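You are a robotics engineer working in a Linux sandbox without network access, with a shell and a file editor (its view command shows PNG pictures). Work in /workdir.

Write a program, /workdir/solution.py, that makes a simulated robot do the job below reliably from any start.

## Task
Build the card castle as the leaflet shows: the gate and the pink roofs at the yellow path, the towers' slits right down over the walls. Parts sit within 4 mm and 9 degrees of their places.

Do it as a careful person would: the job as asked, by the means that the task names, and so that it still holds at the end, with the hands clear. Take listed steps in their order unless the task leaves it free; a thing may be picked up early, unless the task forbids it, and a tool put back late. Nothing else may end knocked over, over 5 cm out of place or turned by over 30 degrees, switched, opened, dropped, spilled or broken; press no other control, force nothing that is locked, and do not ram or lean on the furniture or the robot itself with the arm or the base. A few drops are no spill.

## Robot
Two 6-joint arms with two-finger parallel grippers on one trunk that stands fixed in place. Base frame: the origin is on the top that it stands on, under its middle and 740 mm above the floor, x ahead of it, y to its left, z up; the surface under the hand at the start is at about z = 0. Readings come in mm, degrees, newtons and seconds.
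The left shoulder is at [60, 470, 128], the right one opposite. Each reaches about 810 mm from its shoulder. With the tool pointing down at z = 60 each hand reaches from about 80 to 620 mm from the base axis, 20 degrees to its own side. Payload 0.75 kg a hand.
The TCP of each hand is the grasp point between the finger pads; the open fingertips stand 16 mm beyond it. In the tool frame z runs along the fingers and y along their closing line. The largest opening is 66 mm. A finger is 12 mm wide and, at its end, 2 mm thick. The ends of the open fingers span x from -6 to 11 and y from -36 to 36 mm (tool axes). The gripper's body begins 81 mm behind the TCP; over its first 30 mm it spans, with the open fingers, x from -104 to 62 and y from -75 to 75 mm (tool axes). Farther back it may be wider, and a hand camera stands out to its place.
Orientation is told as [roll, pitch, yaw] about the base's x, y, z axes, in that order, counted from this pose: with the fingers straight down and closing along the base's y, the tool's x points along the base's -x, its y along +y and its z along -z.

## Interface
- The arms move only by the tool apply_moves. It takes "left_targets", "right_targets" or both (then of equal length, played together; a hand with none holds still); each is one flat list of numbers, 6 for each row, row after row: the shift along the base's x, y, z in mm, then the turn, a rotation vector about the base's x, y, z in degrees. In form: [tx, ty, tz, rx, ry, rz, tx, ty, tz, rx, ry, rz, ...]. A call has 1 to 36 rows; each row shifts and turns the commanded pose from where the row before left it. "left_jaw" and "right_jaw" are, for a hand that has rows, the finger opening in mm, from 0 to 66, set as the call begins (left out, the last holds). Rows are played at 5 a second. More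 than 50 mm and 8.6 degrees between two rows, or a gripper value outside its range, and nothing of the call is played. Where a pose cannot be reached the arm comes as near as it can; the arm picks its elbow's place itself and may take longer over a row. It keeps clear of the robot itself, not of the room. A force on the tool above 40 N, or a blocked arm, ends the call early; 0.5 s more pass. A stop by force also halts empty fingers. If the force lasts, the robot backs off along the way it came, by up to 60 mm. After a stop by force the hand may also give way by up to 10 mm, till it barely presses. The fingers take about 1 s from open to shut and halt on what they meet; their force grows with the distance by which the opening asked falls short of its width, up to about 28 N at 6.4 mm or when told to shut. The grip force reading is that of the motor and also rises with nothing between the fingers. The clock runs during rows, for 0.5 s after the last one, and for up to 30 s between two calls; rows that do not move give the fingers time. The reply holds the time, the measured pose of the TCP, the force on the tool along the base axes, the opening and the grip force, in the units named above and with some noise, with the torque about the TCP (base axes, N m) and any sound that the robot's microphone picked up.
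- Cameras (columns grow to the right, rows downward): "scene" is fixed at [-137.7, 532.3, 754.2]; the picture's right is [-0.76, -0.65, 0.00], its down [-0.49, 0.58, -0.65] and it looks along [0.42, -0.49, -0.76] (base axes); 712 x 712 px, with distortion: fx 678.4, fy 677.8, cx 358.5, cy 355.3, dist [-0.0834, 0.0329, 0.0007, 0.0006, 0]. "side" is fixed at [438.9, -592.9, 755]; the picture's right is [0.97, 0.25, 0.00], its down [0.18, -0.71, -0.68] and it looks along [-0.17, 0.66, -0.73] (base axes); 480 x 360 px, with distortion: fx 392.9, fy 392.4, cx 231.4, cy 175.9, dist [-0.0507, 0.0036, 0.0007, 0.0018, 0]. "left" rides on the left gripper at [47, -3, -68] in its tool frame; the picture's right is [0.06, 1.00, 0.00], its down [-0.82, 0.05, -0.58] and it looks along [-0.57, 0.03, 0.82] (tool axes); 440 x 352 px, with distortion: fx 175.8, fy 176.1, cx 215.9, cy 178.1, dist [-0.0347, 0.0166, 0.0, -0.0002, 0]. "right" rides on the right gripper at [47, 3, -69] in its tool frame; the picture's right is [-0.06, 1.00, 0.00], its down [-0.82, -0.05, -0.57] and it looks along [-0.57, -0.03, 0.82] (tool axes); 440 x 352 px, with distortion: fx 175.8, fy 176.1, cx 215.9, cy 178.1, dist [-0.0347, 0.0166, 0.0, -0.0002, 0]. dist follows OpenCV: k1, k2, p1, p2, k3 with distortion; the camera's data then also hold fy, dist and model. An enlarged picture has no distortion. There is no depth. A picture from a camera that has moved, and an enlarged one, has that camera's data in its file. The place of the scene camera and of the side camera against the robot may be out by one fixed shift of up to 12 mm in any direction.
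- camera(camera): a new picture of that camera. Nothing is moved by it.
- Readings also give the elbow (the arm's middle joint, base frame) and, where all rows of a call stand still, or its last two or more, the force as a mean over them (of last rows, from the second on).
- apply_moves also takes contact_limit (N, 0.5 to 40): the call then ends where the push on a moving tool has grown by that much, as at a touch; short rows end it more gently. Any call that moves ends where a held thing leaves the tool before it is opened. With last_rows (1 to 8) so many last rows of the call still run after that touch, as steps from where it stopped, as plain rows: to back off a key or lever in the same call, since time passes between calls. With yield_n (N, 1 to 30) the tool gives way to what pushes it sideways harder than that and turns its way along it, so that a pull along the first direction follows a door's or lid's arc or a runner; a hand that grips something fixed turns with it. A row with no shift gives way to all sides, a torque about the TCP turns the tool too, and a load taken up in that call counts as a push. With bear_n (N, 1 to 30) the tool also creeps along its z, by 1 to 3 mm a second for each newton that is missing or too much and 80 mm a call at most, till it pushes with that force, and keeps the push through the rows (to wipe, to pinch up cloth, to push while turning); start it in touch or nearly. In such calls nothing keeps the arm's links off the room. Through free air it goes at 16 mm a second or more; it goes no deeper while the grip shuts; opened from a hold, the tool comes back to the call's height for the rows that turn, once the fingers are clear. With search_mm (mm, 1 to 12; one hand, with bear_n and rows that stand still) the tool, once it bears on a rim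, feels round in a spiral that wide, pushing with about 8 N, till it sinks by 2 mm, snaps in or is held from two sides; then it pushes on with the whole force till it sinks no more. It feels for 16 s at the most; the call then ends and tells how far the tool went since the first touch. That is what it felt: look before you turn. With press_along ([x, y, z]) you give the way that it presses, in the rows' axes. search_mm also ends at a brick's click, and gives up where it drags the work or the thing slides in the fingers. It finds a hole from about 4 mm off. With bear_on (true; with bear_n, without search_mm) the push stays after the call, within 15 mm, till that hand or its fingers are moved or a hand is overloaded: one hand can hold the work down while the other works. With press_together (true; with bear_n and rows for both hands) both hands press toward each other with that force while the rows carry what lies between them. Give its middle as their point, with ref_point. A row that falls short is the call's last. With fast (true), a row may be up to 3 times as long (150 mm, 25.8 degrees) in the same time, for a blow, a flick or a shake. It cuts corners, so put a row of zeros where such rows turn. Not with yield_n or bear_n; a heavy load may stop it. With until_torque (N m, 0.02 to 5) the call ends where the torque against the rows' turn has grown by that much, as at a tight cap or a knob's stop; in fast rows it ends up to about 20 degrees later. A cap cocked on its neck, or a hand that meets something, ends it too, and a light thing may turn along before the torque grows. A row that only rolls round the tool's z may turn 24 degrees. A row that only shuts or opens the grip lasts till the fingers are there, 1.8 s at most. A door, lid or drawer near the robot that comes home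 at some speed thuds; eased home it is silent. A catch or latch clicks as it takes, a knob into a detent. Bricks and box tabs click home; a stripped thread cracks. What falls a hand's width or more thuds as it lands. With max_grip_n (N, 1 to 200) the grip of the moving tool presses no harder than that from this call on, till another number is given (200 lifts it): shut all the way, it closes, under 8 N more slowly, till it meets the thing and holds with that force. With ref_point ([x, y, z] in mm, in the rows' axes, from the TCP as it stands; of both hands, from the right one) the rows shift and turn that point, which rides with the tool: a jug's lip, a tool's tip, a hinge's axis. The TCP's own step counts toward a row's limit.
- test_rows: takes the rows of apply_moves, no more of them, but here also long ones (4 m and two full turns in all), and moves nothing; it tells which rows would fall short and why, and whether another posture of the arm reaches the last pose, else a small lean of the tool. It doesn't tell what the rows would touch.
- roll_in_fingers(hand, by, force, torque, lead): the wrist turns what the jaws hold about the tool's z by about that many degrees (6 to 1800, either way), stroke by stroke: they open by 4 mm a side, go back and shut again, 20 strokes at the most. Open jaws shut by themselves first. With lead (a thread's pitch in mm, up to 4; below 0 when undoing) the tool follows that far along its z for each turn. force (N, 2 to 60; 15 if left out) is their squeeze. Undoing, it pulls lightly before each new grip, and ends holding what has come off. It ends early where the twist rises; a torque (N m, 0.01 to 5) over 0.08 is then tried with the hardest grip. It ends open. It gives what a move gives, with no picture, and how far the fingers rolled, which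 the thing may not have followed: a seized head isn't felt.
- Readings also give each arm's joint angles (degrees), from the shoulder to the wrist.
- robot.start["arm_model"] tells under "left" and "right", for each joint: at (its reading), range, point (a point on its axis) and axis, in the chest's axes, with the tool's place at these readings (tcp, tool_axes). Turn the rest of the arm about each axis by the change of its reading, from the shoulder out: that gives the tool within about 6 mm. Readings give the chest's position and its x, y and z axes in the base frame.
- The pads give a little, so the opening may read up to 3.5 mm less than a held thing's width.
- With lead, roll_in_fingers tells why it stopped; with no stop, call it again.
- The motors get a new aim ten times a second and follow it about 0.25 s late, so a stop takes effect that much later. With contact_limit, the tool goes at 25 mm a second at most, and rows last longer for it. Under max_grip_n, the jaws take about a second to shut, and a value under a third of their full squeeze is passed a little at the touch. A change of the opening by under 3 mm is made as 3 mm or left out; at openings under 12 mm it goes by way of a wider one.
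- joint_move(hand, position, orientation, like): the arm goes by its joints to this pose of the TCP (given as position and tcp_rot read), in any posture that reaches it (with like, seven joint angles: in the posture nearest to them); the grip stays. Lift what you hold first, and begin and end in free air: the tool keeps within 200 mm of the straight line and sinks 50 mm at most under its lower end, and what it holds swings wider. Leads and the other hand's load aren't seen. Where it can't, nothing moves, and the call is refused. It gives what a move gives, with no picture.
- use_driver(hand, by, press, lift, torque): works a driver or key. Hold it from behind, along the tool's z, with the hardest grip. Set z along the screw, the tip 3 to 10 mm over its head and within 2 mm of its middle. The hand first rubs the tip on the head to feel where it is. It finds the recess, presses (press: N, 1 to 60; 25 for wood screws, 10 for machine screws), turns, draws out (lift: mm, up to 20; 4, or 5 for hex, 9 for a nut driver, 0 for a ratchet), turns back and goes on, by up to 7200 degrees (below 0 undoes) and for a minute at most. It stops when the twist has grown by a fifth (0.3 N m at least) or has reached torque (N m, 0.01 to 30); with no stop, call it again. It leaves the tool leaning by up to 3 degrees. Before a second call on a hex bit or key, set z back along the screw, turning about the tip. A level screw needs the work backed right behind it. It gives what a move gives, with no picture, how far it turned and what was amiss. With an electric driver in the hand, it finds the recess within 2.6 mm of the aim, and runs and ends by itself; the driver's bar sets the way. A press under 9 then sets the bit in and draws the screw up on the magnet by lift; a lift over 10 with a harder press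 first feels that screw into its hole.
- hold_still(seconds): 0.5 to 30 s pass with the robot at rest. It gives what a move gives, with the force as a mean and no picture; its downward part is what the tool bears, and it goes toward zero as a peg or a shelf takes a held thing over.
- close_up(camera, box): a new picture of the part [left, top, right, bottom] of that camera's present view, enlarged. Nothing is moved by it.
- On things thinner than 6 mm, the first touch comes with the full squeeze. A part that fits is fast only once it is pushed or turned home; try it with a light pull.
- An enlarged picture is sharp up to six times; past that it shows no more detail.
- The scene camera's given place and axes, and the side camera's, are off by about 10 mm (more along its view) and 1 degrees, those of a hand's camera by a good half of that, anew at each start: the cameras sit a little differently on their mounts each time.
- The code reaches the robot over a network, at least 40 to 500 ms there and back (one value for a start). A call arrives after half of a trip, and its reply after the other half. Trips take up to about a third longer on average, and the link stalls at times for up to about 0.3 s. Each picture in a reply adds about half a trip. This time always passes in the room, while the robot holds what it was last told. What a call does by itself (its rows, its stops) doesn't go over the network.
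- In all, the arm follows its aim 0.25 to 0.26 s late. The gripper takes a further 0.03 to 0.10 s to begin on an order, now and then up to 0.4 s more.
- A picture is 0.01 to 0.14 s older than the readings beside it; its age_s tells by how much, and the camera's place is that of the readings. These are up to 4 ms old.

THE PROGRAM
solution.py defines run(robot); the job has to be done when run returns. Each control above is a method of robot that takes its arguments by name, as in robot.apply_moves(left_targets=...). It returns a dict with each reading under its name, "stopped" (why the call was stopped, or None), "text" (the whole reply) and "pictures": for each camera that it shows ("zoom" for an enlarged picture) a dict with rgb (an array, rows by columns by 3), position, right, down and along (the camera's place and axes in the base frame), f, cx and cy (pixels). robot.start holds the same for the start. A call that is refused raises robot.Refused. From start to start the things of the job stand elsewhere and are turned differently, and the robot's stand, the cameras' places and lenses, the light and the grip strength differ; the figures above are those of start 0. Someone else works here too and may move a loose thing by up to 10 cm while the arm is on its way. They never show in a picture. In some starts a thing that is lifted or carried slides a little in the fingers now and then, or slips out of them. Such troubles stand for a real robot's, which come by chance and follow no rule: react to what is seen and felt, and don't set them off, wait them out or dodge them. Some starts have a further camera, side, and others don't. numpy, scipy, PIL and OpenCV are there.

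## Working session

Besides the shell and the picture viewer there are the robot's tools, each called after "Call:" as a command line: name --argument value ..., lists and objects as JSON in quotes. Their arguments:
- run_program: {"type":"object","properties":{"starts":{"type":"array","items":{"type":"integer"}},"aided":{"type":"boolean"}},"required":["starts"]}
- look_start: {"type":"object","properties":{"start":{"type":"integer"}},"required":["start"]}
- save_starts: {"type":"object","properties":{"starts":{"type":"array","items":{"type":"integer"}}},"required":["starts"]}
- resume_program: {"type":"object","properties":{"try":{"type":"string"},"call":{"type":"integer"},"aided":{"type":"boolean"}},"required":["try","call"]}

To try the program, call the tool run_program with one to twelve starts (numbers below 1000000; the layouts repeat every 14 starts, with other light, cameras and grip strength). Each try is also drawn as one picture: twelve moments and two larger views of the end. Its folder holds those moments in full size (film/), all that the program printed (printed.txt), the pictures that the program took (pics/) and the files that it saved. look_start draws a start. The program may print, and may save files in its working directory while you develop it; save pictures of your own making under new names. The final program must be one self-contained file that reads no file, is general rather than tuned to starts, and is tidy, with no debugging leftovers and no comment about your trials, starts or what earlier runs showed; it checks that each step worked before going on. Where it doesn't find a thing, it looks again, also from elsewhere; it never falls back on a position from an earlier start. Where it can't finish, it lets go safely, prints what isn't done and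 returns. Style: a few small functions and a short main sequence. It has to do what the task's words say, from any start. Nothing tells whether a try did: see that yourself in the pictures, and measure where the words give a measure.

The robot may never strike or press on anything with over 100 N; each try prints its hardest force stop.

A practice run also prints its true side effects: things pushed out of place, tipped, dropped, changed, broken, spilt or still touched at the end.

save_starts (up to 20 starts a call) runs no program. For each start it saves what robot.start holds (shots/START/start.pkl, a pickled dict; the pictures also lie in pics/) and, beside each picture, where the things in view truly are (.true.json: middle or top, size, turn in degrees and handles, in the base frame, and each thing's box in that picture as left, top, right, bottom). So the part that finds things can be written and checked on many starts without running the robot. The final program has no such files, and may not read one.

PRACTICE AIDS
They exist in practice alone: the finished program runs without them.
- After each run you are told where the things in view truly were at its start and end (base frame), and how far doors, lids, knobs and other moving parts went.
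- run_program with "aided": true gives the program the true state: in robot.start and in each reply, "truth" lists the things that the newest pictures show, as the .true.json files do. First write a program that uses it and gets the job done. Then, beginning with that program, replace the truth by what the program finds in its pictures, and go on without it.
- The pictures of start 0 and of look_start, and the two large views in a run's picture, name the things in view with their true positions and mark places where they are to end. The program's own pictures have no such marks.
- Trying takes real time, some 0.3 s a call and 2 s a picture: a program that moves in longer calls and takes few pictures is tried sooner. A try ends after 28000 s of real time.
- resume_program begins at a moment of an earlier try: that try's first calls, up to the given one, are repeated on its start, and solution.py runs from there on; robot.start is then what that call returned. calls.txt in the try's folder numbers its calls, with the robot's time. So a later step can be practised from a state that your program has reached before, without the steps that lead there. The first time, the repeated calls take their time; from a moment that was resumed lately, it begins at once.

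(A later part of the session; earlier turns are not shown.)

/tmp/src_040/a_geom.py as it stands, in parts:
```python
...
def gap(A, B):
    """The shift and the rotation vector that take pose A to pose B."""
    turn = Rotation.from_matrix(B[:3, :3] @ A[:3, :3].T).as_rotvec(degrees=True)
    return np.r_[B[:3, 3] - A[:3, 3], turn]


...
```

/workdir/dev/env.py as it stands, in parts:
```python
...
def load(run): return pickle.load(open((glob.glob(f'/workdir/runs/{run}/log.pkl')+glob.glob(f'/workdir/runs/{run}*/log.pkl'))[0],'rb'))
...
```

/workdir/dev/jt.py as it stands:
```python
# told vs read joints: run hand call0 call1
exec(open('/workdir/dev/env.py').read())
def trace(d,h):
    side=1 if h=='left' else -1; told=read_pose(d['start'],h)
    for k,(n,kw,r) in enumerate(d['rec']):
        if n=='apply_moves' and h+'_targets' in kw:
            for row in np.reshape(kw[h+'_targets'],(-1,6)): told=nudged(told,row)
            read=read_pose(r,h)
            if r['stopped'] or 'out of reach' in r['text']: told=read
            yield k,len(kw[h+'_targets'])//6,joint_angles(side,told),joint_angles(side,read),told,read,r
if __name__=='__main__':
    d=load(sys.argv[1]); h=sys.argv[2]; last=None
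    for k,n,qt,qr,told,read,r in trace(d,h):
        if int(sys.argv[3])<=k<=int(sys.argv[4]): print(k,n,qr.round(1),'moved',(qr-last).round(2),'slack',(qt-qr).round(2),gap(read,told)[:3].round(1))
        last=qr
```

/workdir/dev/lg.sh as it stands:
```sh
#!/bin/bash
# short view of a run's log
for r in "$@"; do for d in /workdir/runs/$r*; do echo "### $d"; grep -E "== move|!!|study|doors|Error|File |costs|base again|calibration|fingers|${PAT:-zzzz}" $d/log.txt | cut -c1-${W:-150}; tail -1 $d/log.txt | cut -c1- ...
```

Call:
run_program --starts '[0,2,3,4,8,9]' --aided true

```text
start 0: the program ran to its end; ended at 871 s after 478 calls; force stops 0; side effects: none; picture: runs/042_start0/film.png
truly, at the start (base frame, mm): castle base middle [216.0, -49.0, 10.0], turned -91.0 degrees; gate wall middle [305.0, -262.0, 38.0], turned 91.0 degrees; slit tower middle [125.0, -329.0, 54.0], turned -120.0 degrees; pink tower roof middle [331.0, 156.0, 39.0], turned -110.0 degrees; castle wall middle [260.0, -262.0, 38.0], turned 91.0 degrees; slit tower middle [158.0, -217.0, 54.0], turned 116.0 degrees; pink tower roof middle [207.0, 243.0, 39.0], turned -67.0 degrees; castle wall middle [215.0, -263.0, 38.0], turned 91.0 degrees; slit tower middle [10.0, 195.0, 22.0], turned -78.0 degrees; blue tower roof middle [353.0, 271.0, 39.0], turned -75.0 degrees; castle wall middle [350.0, -261.0, 38.0], turned 91.0 degrees; slit tower middle [107.0, 293.0, 54.0], turned 130.0 degrees; blue tower roof middle [202.0, 112.0, 36.0], turned -134.0 degrees; tower board middle [219.0, 214.0, 3.0], turned 92.0 degrees; wall board middle [235.0, -263.0, 10.0], turned 91.0 degrees
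truly, at the end (base frame, mm): castle base middle [216.0, -49.0, 10.0], turned -91.0 degrees; gate wall middle [147.0, -48.0, 44.0], turned -91.0 degrees; slit tower middle [124.0, -330.0, 54.0], turned -120.0 degrees; pink tower roof middle [331.0, 156.0, 39.0], turned -110.0 degrees; castle wall middle [217.0, 16.0, 44.0], turned -1.0 degrees; slit tower middle [157.0, -218.0, 54.0], turned 115.0 degrees; pink tower roof middle [207.0, 243.0, 39.0], turned -67.0 degrees; castle wall middle [215.0, -110.0, 44.0], turned -1.0 degrees; slit tower middle [10.0, 195.0, 22.0], turned -78.0 degrees; blue tower roof middle [353.0, 271.0, 39.0], turned -75.0 degrees; castle wall middle [279.0, -49.0, 44.0], turned -91.0 degrees; slit tower middle [107.0, 293.0, 54.0], turned 130.0 degrees; blue tower roof middle [202.0, 112.0, 36.0], turned -134.0 degrees; wall board middle [233.0, -264.0, 10.0], turned 91.0 degrees; tower board middle [219.0, 214.0, 3.0], turned 92.0 degrees
Looking again: dropped.
Looking again: dropped.
Looking again: the wall isn't in the fingers.
enough built

start 2: the program ran to its end; ended at 838 s after 399 calls; force stops 0; side effects: ca wall0 is still touched; picture: runs/042_start2/film.png
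truly, at the start (base frame, mm): castle base middle [160.0, -30.0, 10.0], turned -90.0 degrees; gate wall middle [40.0, 216.0, 38.0], turned -95.0 degrees; slit tower middle [211.0, 283.0, 54.0], turned -130.0 degrees; pink tower roof middle [7.0, -214.0, 39.0], turned 101.0 degrees; castle wall middle [85.0, 212.0, 38.0], turned -95.0 degrees; slit tower middle [138.0, 78.0, 33.0], turned -8.0 degrees; pink tower roof middle [135.0, -324.0, 39.0], turned 130.0 degrees; castle wall middle [130.0, 208.0, 38.0], turned -95.0 degrees; slit tower middle [211.0, -174.0, 54.0], turned -111.0 degrees; blue tower roof middle [25.0, -323.0, 39.0], turned 20.0 degrees; castle wall middle [-4.0, 220.0, 38.0], turned -95.0 degrees; slit tower middle [318.0, -292.0, 22.0], turned -86.0 degrees; blue tower roof middle [129.0, -187.0, 39.0], turned -76.0 degrees; coin chute middle [330.0, -695.0, 46.0], turned 180.0 degrees; tower board middle [110.0, -258.0, 3.0], turned -89.0 degrees; castle leaflet middle [438.0, -56.0, 133.0], turned -83.0 degrees
truly, at the end (base frame, mm): castle base middle [160.0, -30.0, 10.0], turned -90.0 degrees; gate wall middle [69.0, 21.0, 36.0], turned -89.0 degrees; slit tower middle [211.0, 283.0, 54.0], turned -130.0 degrees; pink tower roof middle [7.0, -214.0, 39.0], turned 101.0 degrees; castle wall middle [85.0, 212.0, 38.0], turned -95.0 degrees; slit tower middle [256.0, 391.0, 48.0], turned 22.0 degrees; pink tower roof middle [135.0, -324.0, 39.0], turned 130.0 degrees; castle wall middle [130.0, 208.0, 38.0], turned -95.0 degrees; slit tower middle [211.0, -174.0, 54.0], turned -111.0 degrees; blue tower roof middle [25.0, -323.0, 39.0], turned 20.0 degrees; castle wall middle [-5.0, 221.0, 38.0], turned -95.0 degrees; slit tower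 middle [318.0, -292.0, 22.0], turned -86.0 degrees; blue tower roof middle [129.0, -187.0, 39.0], turned -76.0 degrees; coin chute middle [330.0, -695.0, 46.0], turned 180.0 degrees; tower board middle [110.0, -258.0, 3.0], turned -89.0 degrees; wall board middle [110.0, 210.0, 10.0], turned -95.0 degrees
Looking again: dropped.
Looking again: no gate can be taken.
Looking again: no gate can be taken.
Looking again: no gate can be taken.
Looking again: no gate can be taken.
Not done: 1 x gate, 3 x wall, 4 x tower, 2 x blue roof, 2 x pink roof

start 3: the program ran to its end; ended at 1036 s after 550 calls; force stops 0; side effects: none; picture: runs/042_start3/film.png
truly, at the start (base frame, mm): castle base middle [201.0, -26.0, 10.0], turned -92.0 degrees; gate wall middle [44.0, 218.0, 38.0], turned -93.0 degrees; slit tower middle [201.0, 281.0, 54.0], turned -106.0 degrees; pink tower roof middle [36.0, -179.0, 39.0], turned -73.0 degrees; castle wall middle [89.0, 216.0, 38.0], turned -93.0 degrees; slit tower middle [209.0, 144.0, 54.0], turned 170.0 degrees; pink tower roof middle [142.0, -301.0, 39.0], turned 83.0 degrees; castle wall middle [134.0, 214.0, 38.0], turned -93.0 degrees; slit tower middle [248.0, -195.0, 54.0], turned 52.0 degrees; blue tower roof middle [26.0, -288.0, 39.0], turned -60.0 degrees; castle wall middle [-1.0, 220.0, 38.0], turned -93.0 degrees; slit tower middle [273.0, -325.0, 54.0], turned 22.0 degrees; blue tower roof middle [152.0, -215.0, 39.0], turned 83.0 degrees; tower board middle [147.0, -258.0, 3.0], turned -97.0 degrees; coin chute middle [330.0, -695.0, 46.0], turned -180.0 degrees; castle leaflet middle [443.0, -65.0, 133.0], turned -90.0 degrees
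truly, at the end (base frame, mm): castle base middle [201.0, -26.0, 10.0], turned -92.0 degrees; gate wall middle [136.0, -25.0, 44.0], turned -92.0 degrees; slit tower middle [201.0, 281.0, 54.0], turned -106.0 degrees; pink tower roof middle [36.0, -179.0, 39.0], turned -73.0 degrees; castle wall middle [203.0, 34.0, 44.0], turned -2.0 degrees; slit tower middle [209.0, 144.0, 54.0], turned 170.0 degrees; pink tower roof middle [142.0, -301.0, 39.0], turned 83.0 degrees; castle wall middle [304.0, -30.0, 13.0], turned -92.0 degrees; slit tower middle [248.0, -195.0, 54.0], turned 52.0 degrees; blue tower roof middle [26.0, -288.0, 39.0], turned -60.0 degrees; castle wall middle [199.0, -93.0, 44.0], turned -2.0 degrees; slit tower middle [273.0, -325.0, 54.0], turned 22.0 degrees; blue tower roof middle [152.0, -215.0, 39.0], turned 83.0 degrees; tower board middle [147.0, -258.0, 3.0], turned -97.0 degrees; coin chute middle [330.0, -695.0, 46.0], turned -180.0 degrees; wall board middle [114.0, 215.0, 10.0], turned -93.0 degrees
Looking again: dropped.
Looking again: no wall can be taken.
Looking again: no wall can be taken.
Looking again: no wall can be taken.
Looking again: no wall can be taken.
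Looking again: no wall can be taken.
Not done: 1 x wall, 4 x tower, 2 x blue roof, 2 x pink roof

start 4: the program ran to its end; ended at 967 s after 545 calls; force stops 0; side effects: none; picture: runs/042_start4/film.png
truly, at the start (base frame, mm): castle base middle [182.0, 39.0, 10.0], turned -89.0 degrees; gate wall middle [35.0, 258.0, 38.0], turned -94.0 degrees; slit tower middle [160.0, 359.0, 50.0], turned -141.0 degrees; pink tower roof middle [3.0, -152.0, 39.0], turned -32.0 degrees; castle wall middle [80.0, 255.0, 38.0], turned -94.0 degrees; slit tower middle [232.0, 218.0, 54.0], turned 59.0 degrees; pink tower roof middle [117.0, -260.0, 39.0], turned 84.0 degrees; castle wall middle [125.0, 252.0, 38.0], turned -94.0 degrees; slit tower middle [244.0, -189.0, 54.0], turned -57.0 degrees; blue tower roof middle [2.0, -288.0, 39.0], turned -18.0 degrees; castle wall middle [-10.0, 262.0, 38.0], turned -94.0 degrees; slit tower middle [186.0, -257.0, 54.0], turned -103.0 degrees; blue tower roof middle [125.0, -120.0, 36.0], turned -176.0 degrees; tower board middle [122.0, -217.0, 3.0], turned -96.0 degrees; coin chute middle [330.0, -645.0, 46.0], turned 180.0 degrees
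truly, at the end (base frame, mm): castle base middle [182.0, 39.0, 10.0], turned -89.0 degrees; gate wall middle [117.0, 38.0, 44.0], turned -89.0 degrees; slit tower middle [160.0, 359.0, 50.0], turned -141.0 degrees; pink tower roof middle [3.0, -152.0, 39.0], turned -32.0 degrees; castle wall middle [181.0, 102.0, 44.0], turned 1.0 degrees; slit tower middle [309.0, 196.0, 22.0], turned 88.0 degrees; pink tower roof middle [117.0, -260.0, 39.0], turned 84.0 degrees; castle wall middle [183.0, -24.0, 44.0], turned -179.0 degrees; slit tower middle [244.0, -189.0, 54.0], turned -57.0 degrees; blue tower roof middle [2.0, -288.0, 39.0], turned -18.0 degrees; castle wall middle [245.0, 41.0, 44.0], turned 91.0 degrees; slit tower middle [186.0, -257.0, 54.0], turned -103.0 degrees; blue tower roof middle [125.0, -120.0, 36.0], turned -176.0 degrees; tower board middle [122.0, -217.0, 3.0], turned -96.0 degrees; wall board middle [105.0, 253.0, 10.0], turned -94.0 degrees; castle leaflet middle [498.0, -4.0, 133.0], turned -81.0 degrees
Looking again: dropped.
Looking again: dropped.
Looking again: the wall isn't in the fingers.
enough built

start 8: the program ran to its end; ended at 636 s after 362 calls; force stops 0; side effects: none; picture: runs/042_start8/film.png
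truly, at the start (base frame, mm): castle base middle [169.0, -32.0, 10.0], turned -93.0 degrees; gate wall middle [77.0, 184.0, 38.0], turned -87.0 degrees; slit tower middle [236.0, 327.0, 48.0], turned -120.0 degrees; pink tower roof middle [6.0, -196.0, 39.0], turned 75.0 degrees; castle wall middle [122.0, 187.0, 38.0], turned -87.0 degrees; slit tower middle [216.0, 168.0, 54.0], turned -19.0 degrees; pink tower roof middle [166.0, -272.0, 39.0], turned 96.0 degrees; castle wall middle [167.0, 189.0, 38.0], turned -87.0 degrees; slit tower middle [235.0, -191.0, 54.0], turned 2.0 degrees; blue tower roof middle [-17.0, -288.0, 36.0], turned -43.0 degrees; castle wall middle [32.0, 182.0, 38.0], turned -87.0 degrees; slit tower middle [248.0, -318.0, 54.0], turned 156.0 degrees; blue tower roof middle [143.0, -200.0, 39.0], turned -97.0 degrees; coin chute middle [330.0, -695.0, 46.0], turned -180.0 degrees; wall board middle [147.0, 188.0, 10.0], turned -87.0 degrees; tower board middle [137.0, -263.0, 3.0], turned -93.0 degrees
truly, at the end (base frame, mm): castle base middle [169.0, -32.0, 10.0], turned -93.0 degrees; gate wall middle [99.0, -28.0, 44.0], turned -93.0 degrees; slit tower middle [236.0, 327.0, 48.0], turned -120.0 degrees; pink tower roof middle [6.0, -196.0, 39.0], turned 75.0 degrees; castle wall middle [173.0, 31.0, 44.0], turned -3.0 degrees; slit tower middle [216.0, 168.0, 54.0], turned -19.0 degrees; pink tower roof middle [166.0, -272.0, 39.0], turned 96.0 degrees; castle wall middle [233.0, -37.0, 44.0], turned -93.0 degrees; slit tower middle [235.0, -191.0, 54.0], turned 2.0 degrees; blue tower roof middle [-17.0, -288.0, 36.0], turned -43.0 degrees; castle wall middle [164.0, -98.0, 44.0], turned -3.0 degrees; slit tower middle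 [248.0, -318.0, 54.0], turned 156.0 degrees; blue tower roof middle [143.0, -200.0, 39.0], turned -97.0 degrees; castle leaflet middle [485.0, -133.0, 133.0], turned -109.0 degrees; tower board middle [137.0, -263.0, 3.0], turned -93.0 degrees; wall board middle [147.0, 188.0, 10.0], turned -87.0 degrees
Looking again: dropped.
enough built

start 9: the program ran to its end; ended at 1052 s after 563 calls; force stops 0; side effects: none; picture: runs/042_start9/film.png
truly, at the start (base frame, mm): castle base middle [181.0, 2.0, 10.0], turned -93.0 degrees; gate wall middle [87.0, 210.0, 38.0], turned -87.0 degrees; slit tower middle [198.0, 372.0, 48.0], turned -21.0 degrees; pink tower roof middle [21.0, -141.0, 39.0], turned 20.0 degrees; castle wall middle [132.0, 213.0, 38.0], turned -87.0 degrees; slit tower middle [265.0, 186.0, 54.0], turned 48.0 degrees; pink tower roof middle [136.0, -275.0, 39.0], turned 81.0 degrees; castle wall middle [177.0, 215.0, 38.0], turned -87.0 degrees; slit tower middle [275.0, -210.0, 54.0], turned 21.0 degrees; blue tower roof middle [-17.0, -263.0, 36.0], turned 0.0 degrees; castle wall middle [42.0, 208.0, 38.0], turned -87.0 degrees; slit tower middle [213.0, -270.0, 54.0], turned -101.0 degrees; blue tower roof middle [150.0, -190.0, 39.0], turned 81.0 degrees; coin chute middle [330.0, -645.0, 46.0], turned -180.0 degrees; tower board middle [143.0, -232.0, 3.0], turned -99.0 degrees; wall board middle [157.0, 214.0, 10.0], turned -87.0 degrees
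truly, at the end (base frame, mm): castle base middle [181.0, 2.0, 10.0], turned -93.0 degrees; gate wall middle [112.0, 6.0, 44.0], turned 87.0 degrees; slit tower middle [198.0, 372.0, 48.0], turned -21.0 degrees; pink tower roof middle [21.0, -141.0, 39.0], turned 20.0 degrees; castle wall middle [184.0, 67.0, 44.0], turned 177.0 degrees; slit tower middle [265.0, 186.0, 54.0], turned 48.0 degrees; pink tower roof middle [136.0, -275.0, 39.0], turned 81.0 degrees; castle wall middle [249.0, -2.0, 44.0], turned -93.0 degrees; slit tower middle [275.0, -210.0, 54.0], turned 21.0 degrees; blue tower roof middle [-17.0, -263.0, 36.0], turned 0.0 degrees; castle wall middle [177.0, -67.0, 44.0], turned -3.0 degrees; slit tower middle [213.0, -270.0, 54.0], turned -101.0 degrees; blue tower roof middle [150.0, -190.0, 39.0], turned 81.0 degrees; castle leaflet middle [503.0, -87.0, 133.0], turned -76.0 degrees; wall board middle [157.0, 213.0, 10.0], turned -87.0 degrees; tower board middle [143.0, -232.0, 3.0], turned -99.0 degrees
Looking again: dropped.
Looking again: dropped.
Looking again: the wall isn't in the fingers.
enough built
```

```bash
cd /workdir; PAT="gripped|barred" W=150 dev/lg.sh 042 | grep -v -E "costs|fingers|calibration|doors|study tower|base again"; cat dev/shots.py
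```

```text
### /workdir/runs/042_start0
  161 study wall [ 306. -261.   39.] [-1.07  0.51 -0.23 -0.38  0.36 -0.38] 0.91 #0 #1 #2
  209 == move gate [ 306. -261.   39.] 0 [154. -48.  12.] right 0.51 -30.0 129
  213 gripped 32.4 7.8 [-0.02 -0.6   0.66 -0.1   0.01 -0.52]
  232 == move wall [ 218. -262.   40.] 1 [ 219. -115.   13.] right 0.01 -20.0 168
  236 gripped 32.4 7.4 [ 0.24  0.51  1.43 -0.3  -0.08 -0.22]
  242 !! DROP wall [ 217.78 -115.9    92.46] 0.9
  242 !! TROUBLE dropped 184
  294 study wall [ 218. -109.   43.] [ 1.23 -0.74 -0.06 -4.25  0.2   0.02] 0.91 #50 #51 #52
  295 == move wall [ 351. -260.   40.] 2 [284. -49.  12.] right 0.07 -20.0 247
  300 gripped 32.4 7.7 [-0.05 -0.18  0.48 -0.16  0.11  0.32]
  303 !! DROP wall [ 352.62 -219.09  102.23] 0.15
  303 !! TROUBLE dropped 263
  386 study wall [ 380. -196.    7.] [-0.51  0.45  0.41 -0.02  0.24 -0.06] 0.97 #63 #64 #65
  388 == move wall [ 262. -261.   40.] 3 [220.  17.  11.] right 0.83 -30.0 324
  391 gripped 32.4 6.6 [-0.48 -0.26  0.94 -0.08 -0.12  0.07]
  407 == move wall [ 380. -196.    7.] 2 [284. -50.  13.] right 15.86 -60.0 364
  411 gripped 10.5 6.9 [-0.01  1.45  3.3   0.39 -0.03 -0.14]
  484 study wall [ 370. -195.    9.] [-1.04 -0.6   0.81 -0.22 -0.14  0.11] 0.96 #107 #108 #109
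  485 == move wall [ 370. -195.    9.] 2 [284. -49.  12.] right 13.95 -55.0 437
  490 gripped 32.8 6.1 [ 1.01  0.46  2.15  0.22 -0.44 -0.14]
  507    built gate 0 [-0.49  0.66  0.05  8.8  -0.51 -0.05] ([147.0, -48.0, 44.0], -91.0, 9)
### /workdir/runs/042_start2
  243 == move tower [142.  81.  33.] None [258. 396.   0.] left 9.92 -75.0 122
  248 gripped 42.4 7.1 [ 0.02 -0.46  1.07 -0.17 -0.12 -0.49]
  267 == move gate [ 44. 218.  40.] 0 [100. -28.  12.] left 1.74 -40.0 157
  271 gripped 32.4 6.8 [ 0.39 -0.18  1.72 -0.13  0.08 -0.07]
  275 !! DROP gate [ 95.67   8.26 123.39] 0.72
  276 !! TROUBLE dropped 173
  420 study wall [80. 24. 49.] [-1.78 -3.08 -4.41  3.93  4.66 -3.32] 0.25 #33 #34 #35
  472 study wall [71. 20. 37.] [-0.14  1.53 -0.35 -0.35 -0.05  0.58] 0.92 #39 #40 #41
  478 !! TROUBLE no gate can be taken 240
  519 !! TROUBLE no gate can be taken 291
  557 !! TROUBLE no gate can be taken 343
  598 !! TROUBLE no gate can be taken 395
  598 !! TROUBLE no gate can be taken 395
### /workdir/runs/042_start3
  194 == move gate [ 51. 220.  40.] 0 [144. -23.  12.] left 1.44 -40.0 124
  197 gripped 32.4 7.6 [ 0.04  0.55 -0.2  -0.13 -0.3  -0.03]
  228 == move wall [ 96. 217.  39.] 3 [209.  37.  11.] left 0.59 -25.0 162
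  232 gripped 32.4 6.4 [ 0.2   0.23  1.08 -0.21  0.05  0.03]
  253 == move wall [141. 216.  39.] 2 [272. -30.  11.] left 1.69 -10.0 212
  257 gripped 32.6 5.1 [-0.04  0.48  1.   -0.17 -0.34  0.19]
  262 !! DROP wall [270.32 -28.22 107.21] 0.89
  263 !! TROUBLE dropped 229
  331 study wall [290. -26.  39.] [-0.46 -2.77  0.19  0.41  1.35 -0.12] 0.08 #83 #84 #85
  374 study wall [312. -29.  13.] [-1.72 -0.05  1.16  0.2  -0.02  0.05] 1.0 #89 #90 #91
  385 == move wall [  6. 222.  42.] 1 [207. -91.  12.] left 2.5 -40.0 301
  390 gripped 32.6 5.6 [-1.01  0.31  2.04 -0.23 -0.47 -0.24]
  408 !! TROUBLE no wall can be taken 340
  444 !! TROUBLE no wall can be taken 390
  480 !! TROUBLE no wall can be taken 442
  513 !! TROUBLE no wall can be taken 494
  544 !! TROUBLE no wall can be taken 546
  544 !! TROUBLE no wall can be taken 546
### /workdir/runs/042_start4
  193 == move gate [ 39. 258.  42.] 0 [121.  38.  12.] left 1.01 -35.0 121
  196 gripped 32.5 8.4 [ 0.13  0.23  0.76 -0.35 -0.09  0.06]
  228 == move wall [128. 252.  39.] 2 [250.  40.  12.] left 0.02 -20.0 159
  232 gripped 32.5 7.4 [-0.22 -0.56  1.36  0.01 -0.18 -0.14]
  234 !! DROP wall [168.35 181.89 110.52] 0.26
  235 !! TROUBLE dropped 175
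  344 study wall [190. 198.   8.] [-0.32 -0.48 -0.57 -0.56  1.   -0.15] 0.98 #44 #45 #46
  358 == move wall [ 83. 255.  40.] 3 [185. 105.  12.] left 0.46 -30.0 244
  362 gripped 32.5 8.1 [-2.24 -0.06  0.24 -0.09  0.02  0.07]
  378 == move wall [ -5. 261.  46.] 2 [250.  40.  12.] left 1.41 -40.0 283
  383 gripped 32.5 7.3 [ 0.06 -0.22  0.79 -0.14 -0.18 -0.13]
  386 !! DROP wall [ 65.06 148.13 135.02] 0.3
  387 !! TROUBLE dropped 300
  461 study wall [ 91. 141.  16.] [ -60.84    8.07  -15.39  -22.82 -178.31    2.4 ] 0.96 #89 #90 #91
  463 == move wall [ 91. 141.  16.] 2 [251.  41.  11.] left 5.3 -45.0 361
  467 gripped 32.5 7.2 [ 0.4   0.35  1.23  0.15 -0.22  0.11]
  488 == move wall [190. 198.   8.] None [254. 407.  -1.] left 23.4 -70.0 399
  494 gripped 32.5 7.7 [-0.75  0.83  0.05  0.19 -0.01 -0.14]
  506 study wall [277. 384.   3.] [ 0.92 -0.31  4.32  0.12  0.51 -0.3 ] 0.96 #124 #125 #126
  507 == move wall [277. 384.   3.] 1 [187. -26.  13.] left 10.25 -45.0 434
  511 gripped 37.8 4.3 [ 1.45 -0.2  -0.49 -0.3  -0.47 -0.06]
  544 study wall [276. 383.   3.] [-1.23 -0.21  0.22 -0.13  0.07 -0.28] 0.96 #138 #139 #140
  544 == move wall [276. 383.   3.] 1 [187. -25.  11.] left 12.47 -45.0 507
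  548 gripped 32.7 7.6 [ 1.29  2.49 -0.13 -0.12 -0.28  0.37]
  563    built gate 0 [ 0.04 -0.28 -0.09 -0.04  0.2   0.5 ] ([117.0, 38.0, 44.0], -89.0, 0)
### /workdir/runs/042_start8
  144 study wall [123. 188.  38.] [ 2.99 -1.29 -1.01 -0.99 -1.3   0.  ] 0.94 #0 #1 #2
  204 == move gate [ 76. 185.  38.] 0 [104. -29.  12.] left 2.38 -35.0 132
  208 gripped 32.6 5.4 [ 0.38  0.53  1.6  -0.36 -0.22 -0.03]
  240 == move wall [123. 188.  38.] 2 [236. -35.  13.] left 1.73 -15.0 172
  243 gripped 32.8 5.1 [ 0.59  0.39  0.35  0.13 -0.37 -0.2 ]
  247 !! DROP wall [193.49  35.93 146.39] 0.59
  248 !! TROUBLE dropped 187
  324 study wall [194.  69.  44.] [ -0.32  -7.44   6.07 -15.33   1.54   1.51] 0.87 #50 #51 #52
  326 == move wall [194.  69.  44.] 3 [173.  33.  12.] left 3.69 -35.0 250
  331 gripped 32.6 5.7 [-0.48  0.77  0.92  0.32  0.02 -0.1 ]
  350 == move wall [167. 191.  38.] 2 [236. -36.  14.] left 3.13 0.0 288
  355 gripped 32.8 4.5 [ 0.14  0.45  0.92 -0.07 -0.    0.1 ]
  371 == move wall [ 31. 182.  39.] 1 [168. -98.  13.] left 4.27 -40.0 327
  375 gripped 32.8 4.2 [-0.6  -0.1   1.2  -0.25  0.09 -0.21]
  391    built gate 0 [-0.43  0.47 -0.05  9.03 -0.45 -0.39] ([99.0, -28.0, 44.0], -93.0, 9)
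### /workdir/runs/042_start9
  150 study blue roof [ -22. -262.   38.] [ 1.78  1.52  3.57 -0.44 -1.33  4.93] 0.85 #0 #1 #2
  156 study wall [129. 214.  38.] [ 1.41 -0.15 -0.97 -0.11 -0.83  0.24] 0.94 #3 #4 #5
  162 study wall [ 85. 211.  39.] [ 1.79 -0.82 -2.01 -0.32 -0.93  0.31] 0.94 #6 #7 #8
  226 == move gate [ 85. 211.  39.] 0 [113.   6.  12.] left 1.21 -35.0 144
  229 gripped 32.8 5.1 [ 0.34  0.09  0.96  0.28  0.11 -0.27]
  233 !! DROP gate [113.6   54.23 110.24] 0.65
  233 !! TROUBLE dropped 160
  303 study wall [138.  39.  21.] [ -53.01   33.85   -0.57  -97.34 -150.43    1.42] 0.89 #30 #31 #32
  304 == move gate [138.  39.  21.] 0 [113.   5.  12.] right 3.44 -45.0 222
  317 gripped 32.6 6.1 [-0.91 -2.6   0.3  -0.49  0.14 -0.03]
  368 == move wall [174. 215.  39.] 2 [243.  -2.  14.] left 0.34 -20.0 260
  371 gripped 32.6 5.4 [-0.41  0.25  0.11  0.2   0.02  0.13]
  387 == move wall [129. 214.  38.] 3 [181.  66.  13.] left 0.55 -30.0 298
  391 gripped 32.6 6.0 [ 1.25 -0.89  1.03  0.01  0.02  0.15]
  394 !! DROP wall [179.47  65.37  92.74] 0.86
  395 !! TROUBLE dropped 313
  465 study wall [181. 101.  15.] [ 0.08  0.35 -0.09 -0.38 -0.44  0.39] 0.94 #96 #97 #98
  472 == move wall [181. 101.  15.] None [390. 202.  -1.] left 25.89 -90.0 376
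  478 gripped 32.8 5.8 [ 1.04  2.98 -1.11  0.91  0.18  0.08]
  498 study wall [408. 225.   1.] [-0.4  -2.47  3.12 -0.42  0.3  -0.59] 0.91 #103 #104 #105
  499 == move wall [ 38. 209.  40.] 1 [175. -63.  12.] left 2.47 -40.0 410
  505 gripped 32.6 5.7 [ 0.78  0.05  0.26  0.    0.01 -0.04]
  520 == move wall [408. 225.   1.] 3 [181.  67.  13.] left 8.32 -50.0 451
  524 gripped 38.0 4.4 [-2.02 -0.97 -0.98  0.36 -0.12 -0.87]
  560 study wall [408. 225.   1.] [-0.2  -1.59  0.18 -0.2   0.24 -0.6 ] 0.93 #145 #146 #147
  561 == move wall [408. 225.   1.] 3 [181.  67.  12.] left 10.88 -50.0 525
  567 gripped 37.8 4.8 [-1.05  0.49 -0.85  0.25 -0.1  -0.36]
  581    built gate 0 [-0.2   0.85  0.02  8.84 -0.24 -0.07] ([112.0, 6.0, 44.0], 87.0, 9)
exec(open('/workdir/dev/env.py').read())
def sol(n): return globals()[n] if n in('BASE','RACK') else globals()[n].solids
def shot_view(s):
    v=View(s['pic'],s['pose'],s['cast']); v.hand=[(finger_model(s['opening'],.8),s['hand'])]; return v
if __name__=='__main__' and sys.argv[0].endswith('shots.py'):
    d=load(sys.argv[1]); S=d['shots']
    sel=range(len(S)) if len(sys.argv)<3 else eval(sys.argv[2])
    sc=float(sys.argv[3]) if len(sys.argv)>3 else 1.2
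    ims=[]
    for k in sel:
        s=S[k]; v=shot_view(s)
        im=draw(v,s['pic']['rgb'],[(sol(n),T) for n,T in s['items']],sc,[(sol(n),T) for n,T in s['others']]); cv2.putText(im,f"{k}",(5,15),0,.5,(255,255,0),1); ims.append(im)
    PL.grid(ims,int(sys.argv[4]) if len(sys.argv)>4 else 3,'/tmp/a.png')
```

```bash
cd /workdir; python3 dev/shots.py 042_start2 "[39,40,41]" 1.2; cp /tmp/a.png /tmp/b.png; python3 dev/shots.py 042_start3 "[89,90,91]" 1.2; python3 -c "
import cv2,numpy as np
a=cv2.imread('/tmp/b.png');b=cv2.imread('/tmp/a.png');cv2.imwrite('/tmp/a.png',np.vstack([a,b]))"
```

```text
(no output)
```

View /tmp/a.png

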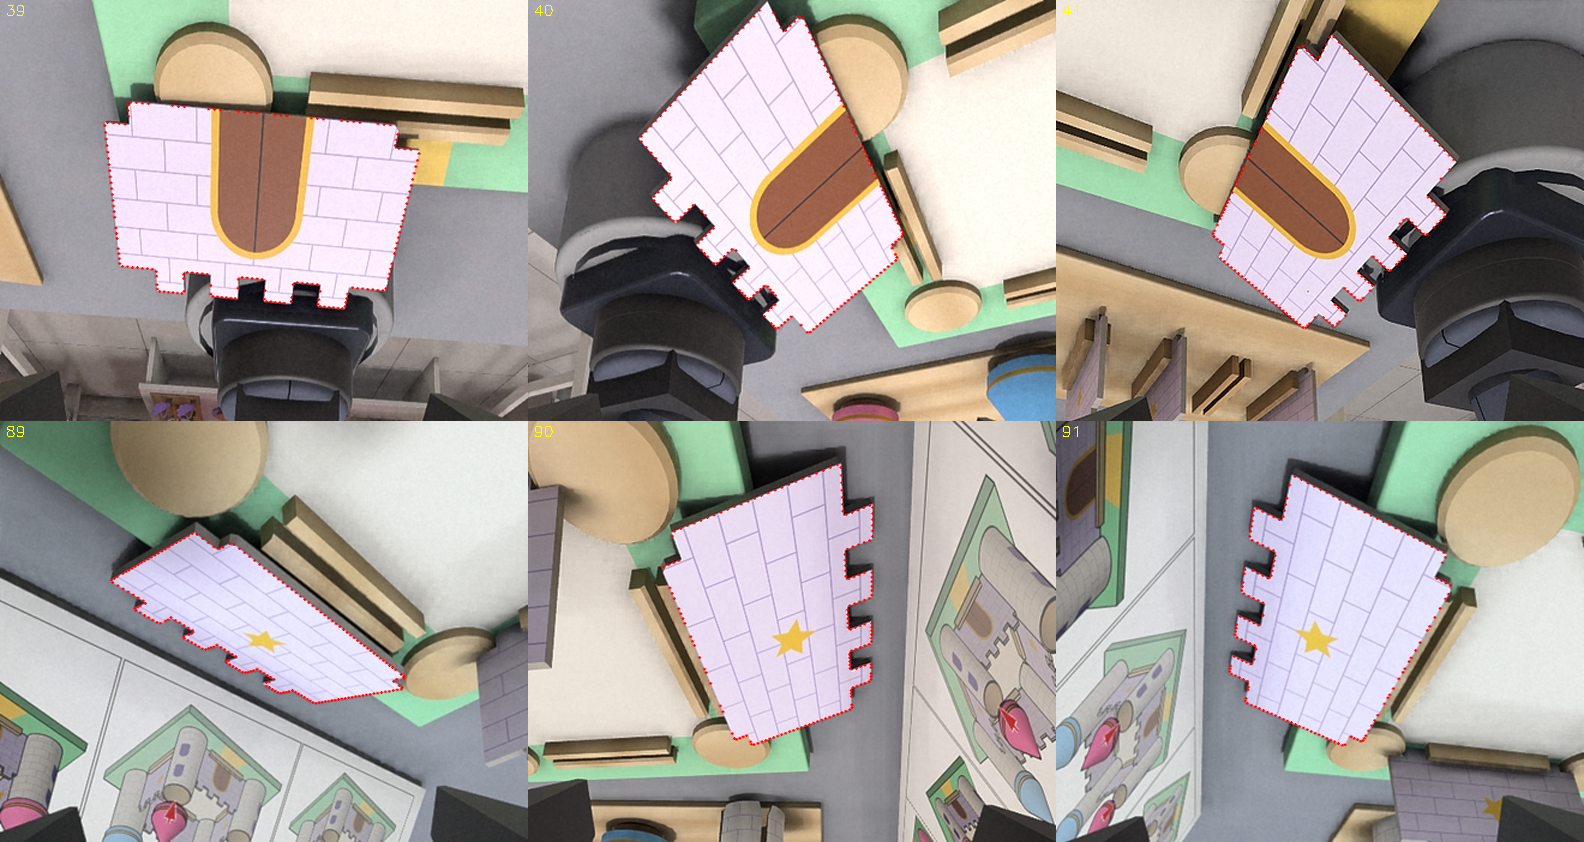

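```bash
cd /workdir; cat > dev/gz.py <<'E'
# hand height, slack, load and opening by call: run hand call0 call1
exec(open('/workdir/dev/jt.py').read().split("if __name__")[0])
d=load(sys.argv[1]); h=sys.argv[2]
for k,n,qt,qr,told,read,r in trace(d,h):
    if int(sys.argv[3])<=k<=int(sys.argv[4]): print(k,n,read[:3,3].round(1),'slack',gap(read,told)[:3].round(1),'F',r[h+'_force'],'open',r[h+'_gripper_width'],r[h+'_grip_force'])
E
python3 dev/gz.py 042_start4 left 442 454; echo; python3 dev/gz.py 042_start4 left 514 526; echo;  python3 dev/gz.py 042_start9 left 459 471; echo; python3 dev/gz.py 042_start0 right 372 384;  echo; python3 dev/gz.py 042_start0 right 445 457
```

```text
442 8 [302.9 358.9  16.7] slack [ 3.3 -1.2 -2.6] F [-0.3, -1.2, 12.6] open 37.8 4.3
443 7 [304.1 359.   33.7] slack [ 5.4 -3.3  8.7] F [0.7, 0.0, -3.6] open 12.6 0.0
444 4 [304.3 359.   65.4] slack [ 5.  -2.6  7.6] F [1.1, -0.9, -2.8] open 0.0 23.0
445 3 [304.9 358.6  66.4] slack [ 4.4 -2.2  6.6] F [0.2, 0.7, -3.4] open 7.9 0.2
446 14 [304.2 359.1 148.2] slack [ 2.9 -1.9  7.3] F [0.3, -0.2, -2.5] open 7.9 0.0
449 17 [320.4 283.3 279.3] slack [ 1.3 -0.1  8.3] F [0.5, -0.6, -1.8] open 65.5 0.0
452 19 [276.3 454.7 302.8] slack [-0.1 -0.2  0.7] F [2.8, 0.2, 2.5] open 65.5 0.1
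454 20 [321.5 431.  289.8] slack [ 2.4 -0.4  2.4] F [-2.4, -0.2, -2.3] open 65.5 0.1

514 3 [320.3 371.9  16.9] slack [ 4.4 -1.8  0.1] F [-3.1, 1.0, 6.7] open 38.7 0.0
515 2 [320.3 371.9  16.8] slack [ 1.   1.2 -3.2] F [3.5, -2.4, 14.7] open 38.7 0.1
516 8 [318.7 370.5  16.7] slack [ 2.6  2.6 -3.1] F [2.2, -4.4, 16.5] open 32.7 7.6
517 7 [319.9 373.1  33.5] slack [ 5.3 -2.2  8.1] F [1.0, -0.6, -3.0] open 32.5 7.4
518 4 [319.4 373.3  64.1] slack [ 5.1 -1.5  7.8] F [0.5, 0.2, -2.2] open 32.5 6.7
520 28 [199.5 -11.9 106. ] slack [ 1.3 -1.6  2.7] F [-0.8, 0.5, 1.8] open 32.5 6.7
523 4 [200.6 -12.5  99.6] slack [ 3.8 -3.3  4. ] F [-0.6, 2.2, 1.5] open 32.5 7.3
525 2 [202.6 -14.5  96.6] slack [ 1.2 -1.8  3.2] F [1.1, 0.3, 2.3] open 32.5 7.1

459 3 [437.7 257.5  17.1] slack [-5.  -4.3 -4.4] F [2.0, 1.8, 12.7] open 39.2 0.5
460 8 [437.3 257.8  17. ] slack [-4.6 -4.6 -4.3] F [-0.4, 2.4, 13.8] open 38.0 4.4
461 7 [434.4 254.4  35.6] slack [ 3.4 -4.2 13.4] F [0.8, -0.3, -2.2] open 11.0 0.0
462 4 [433.4 254.3  64.6] slack [ 3.2 -4.  15.5] F [-0.6, -0.2, -3.1] open 0.0 4.1
463 3 [434.1 254.5  66.6] slack [ 2.5 -4.2 13.5] F [2.6, -0.3, -2.0] open 8.0 0.1
464 14 [435.1 253.3 147.4] slack [-1.9 -2.1 15.4] F [0.2, 0.0, -3.0] open 8.0 0.1
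467 27 [326.3 279.3 285.9] slack [-6.6 -1.7  5.8] F [4.7, -2.3, 2.4] open 66.0 0.1
470 18 [279.7 445.8 302. ] slack [-3.9 -0.2  2.2] F [3.3, 0.1, 1.5] open 66.0 0.0

372 3 [ 390.2 -157.    17.7] slack [ 2.6 -0.4  5.8] F [4.3, 4.8, 4.9] open 38.6 0.1
373 8 [ 391.1 -158.3   16.7] slack [1.7 0.9 6.8] F [0.9, 0.3, 4.8] open 10.5 6.9
374 7 [ 390.7 -158.2   33.5] slack [ 4.3  3.3 23.8] F [1.7, 1.2, -3.6] open 10.5 6.7
375 4 [ 390.7 -158.3   63.4] slack [ 2.9  2.5 24.1] F [2.1, 1.7, -3.9] open 10.5 6.6
378 3 [ 390.6 -158.1   65.6] slack [ 3.   2.3 21.9] F [2.7, 3.1, -1.9] open 18.7 0.1
379 14 [ 388.9 -158.4  107.9] slack [0. 0. 0.] F [6.9, 6.9, -0.3] open 18.7 0.0
380 16 [ 325.8 -284.9  292.5] slack [ -3.3  -0.3 -10.8] F [4.9, 1.4, 2.8] open 65.9 0.0
384 18 [ 279.3 -458.3  305.1] slack [ -1.3  -1.9 -15.5] F [3.2, 0.5, 2.7] open 65.9 0.0

445 3 [ 379.9 -153.1   21.4] slack [  0.7   0.  -14.1] F [-2.9, -2.6, 1.1] open 39.0 0.0
446 2 [ 378.7 -153.9   19.6] slack [  1.3  -1.  -13.7] F [-4.8, -5.3, 1.3] open 39.0 0.0
447 8 [ 378.4 -154.1   19.5] slack [  1.6  -0.8 -13.6] F [-3.4, -2.4, 1.2] open 32.8 6.1
448 7 [ 378.7 -153.4   36. ] slack [3.4 1.1 2.2] F [0.9, 0.9, -3.0] open 32.8 6.6
449 4 [ 379.2 -152.3   67.1] slack [2.8 0.5 2.1] F [1.5, 1.9, -2.5] open 32.8 6.3
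451 25 [293.6 -73.2 102.8] slack [  1.5  -1.7 -11.9] F [-6.0, -6.5, 0.7] open 32.8 6.4
454 11 [293.9 -76.4  84.4] slack [-0.1 -0.4 -1. ] F [8.3, 8.0, -1.6] open 32.8 6.6
456 6 [293.3 -75.8  90.8] slack [-1.4  0.2 -0.3] F [2.4, 2.3, -2.1] open 32.8 6.3
```

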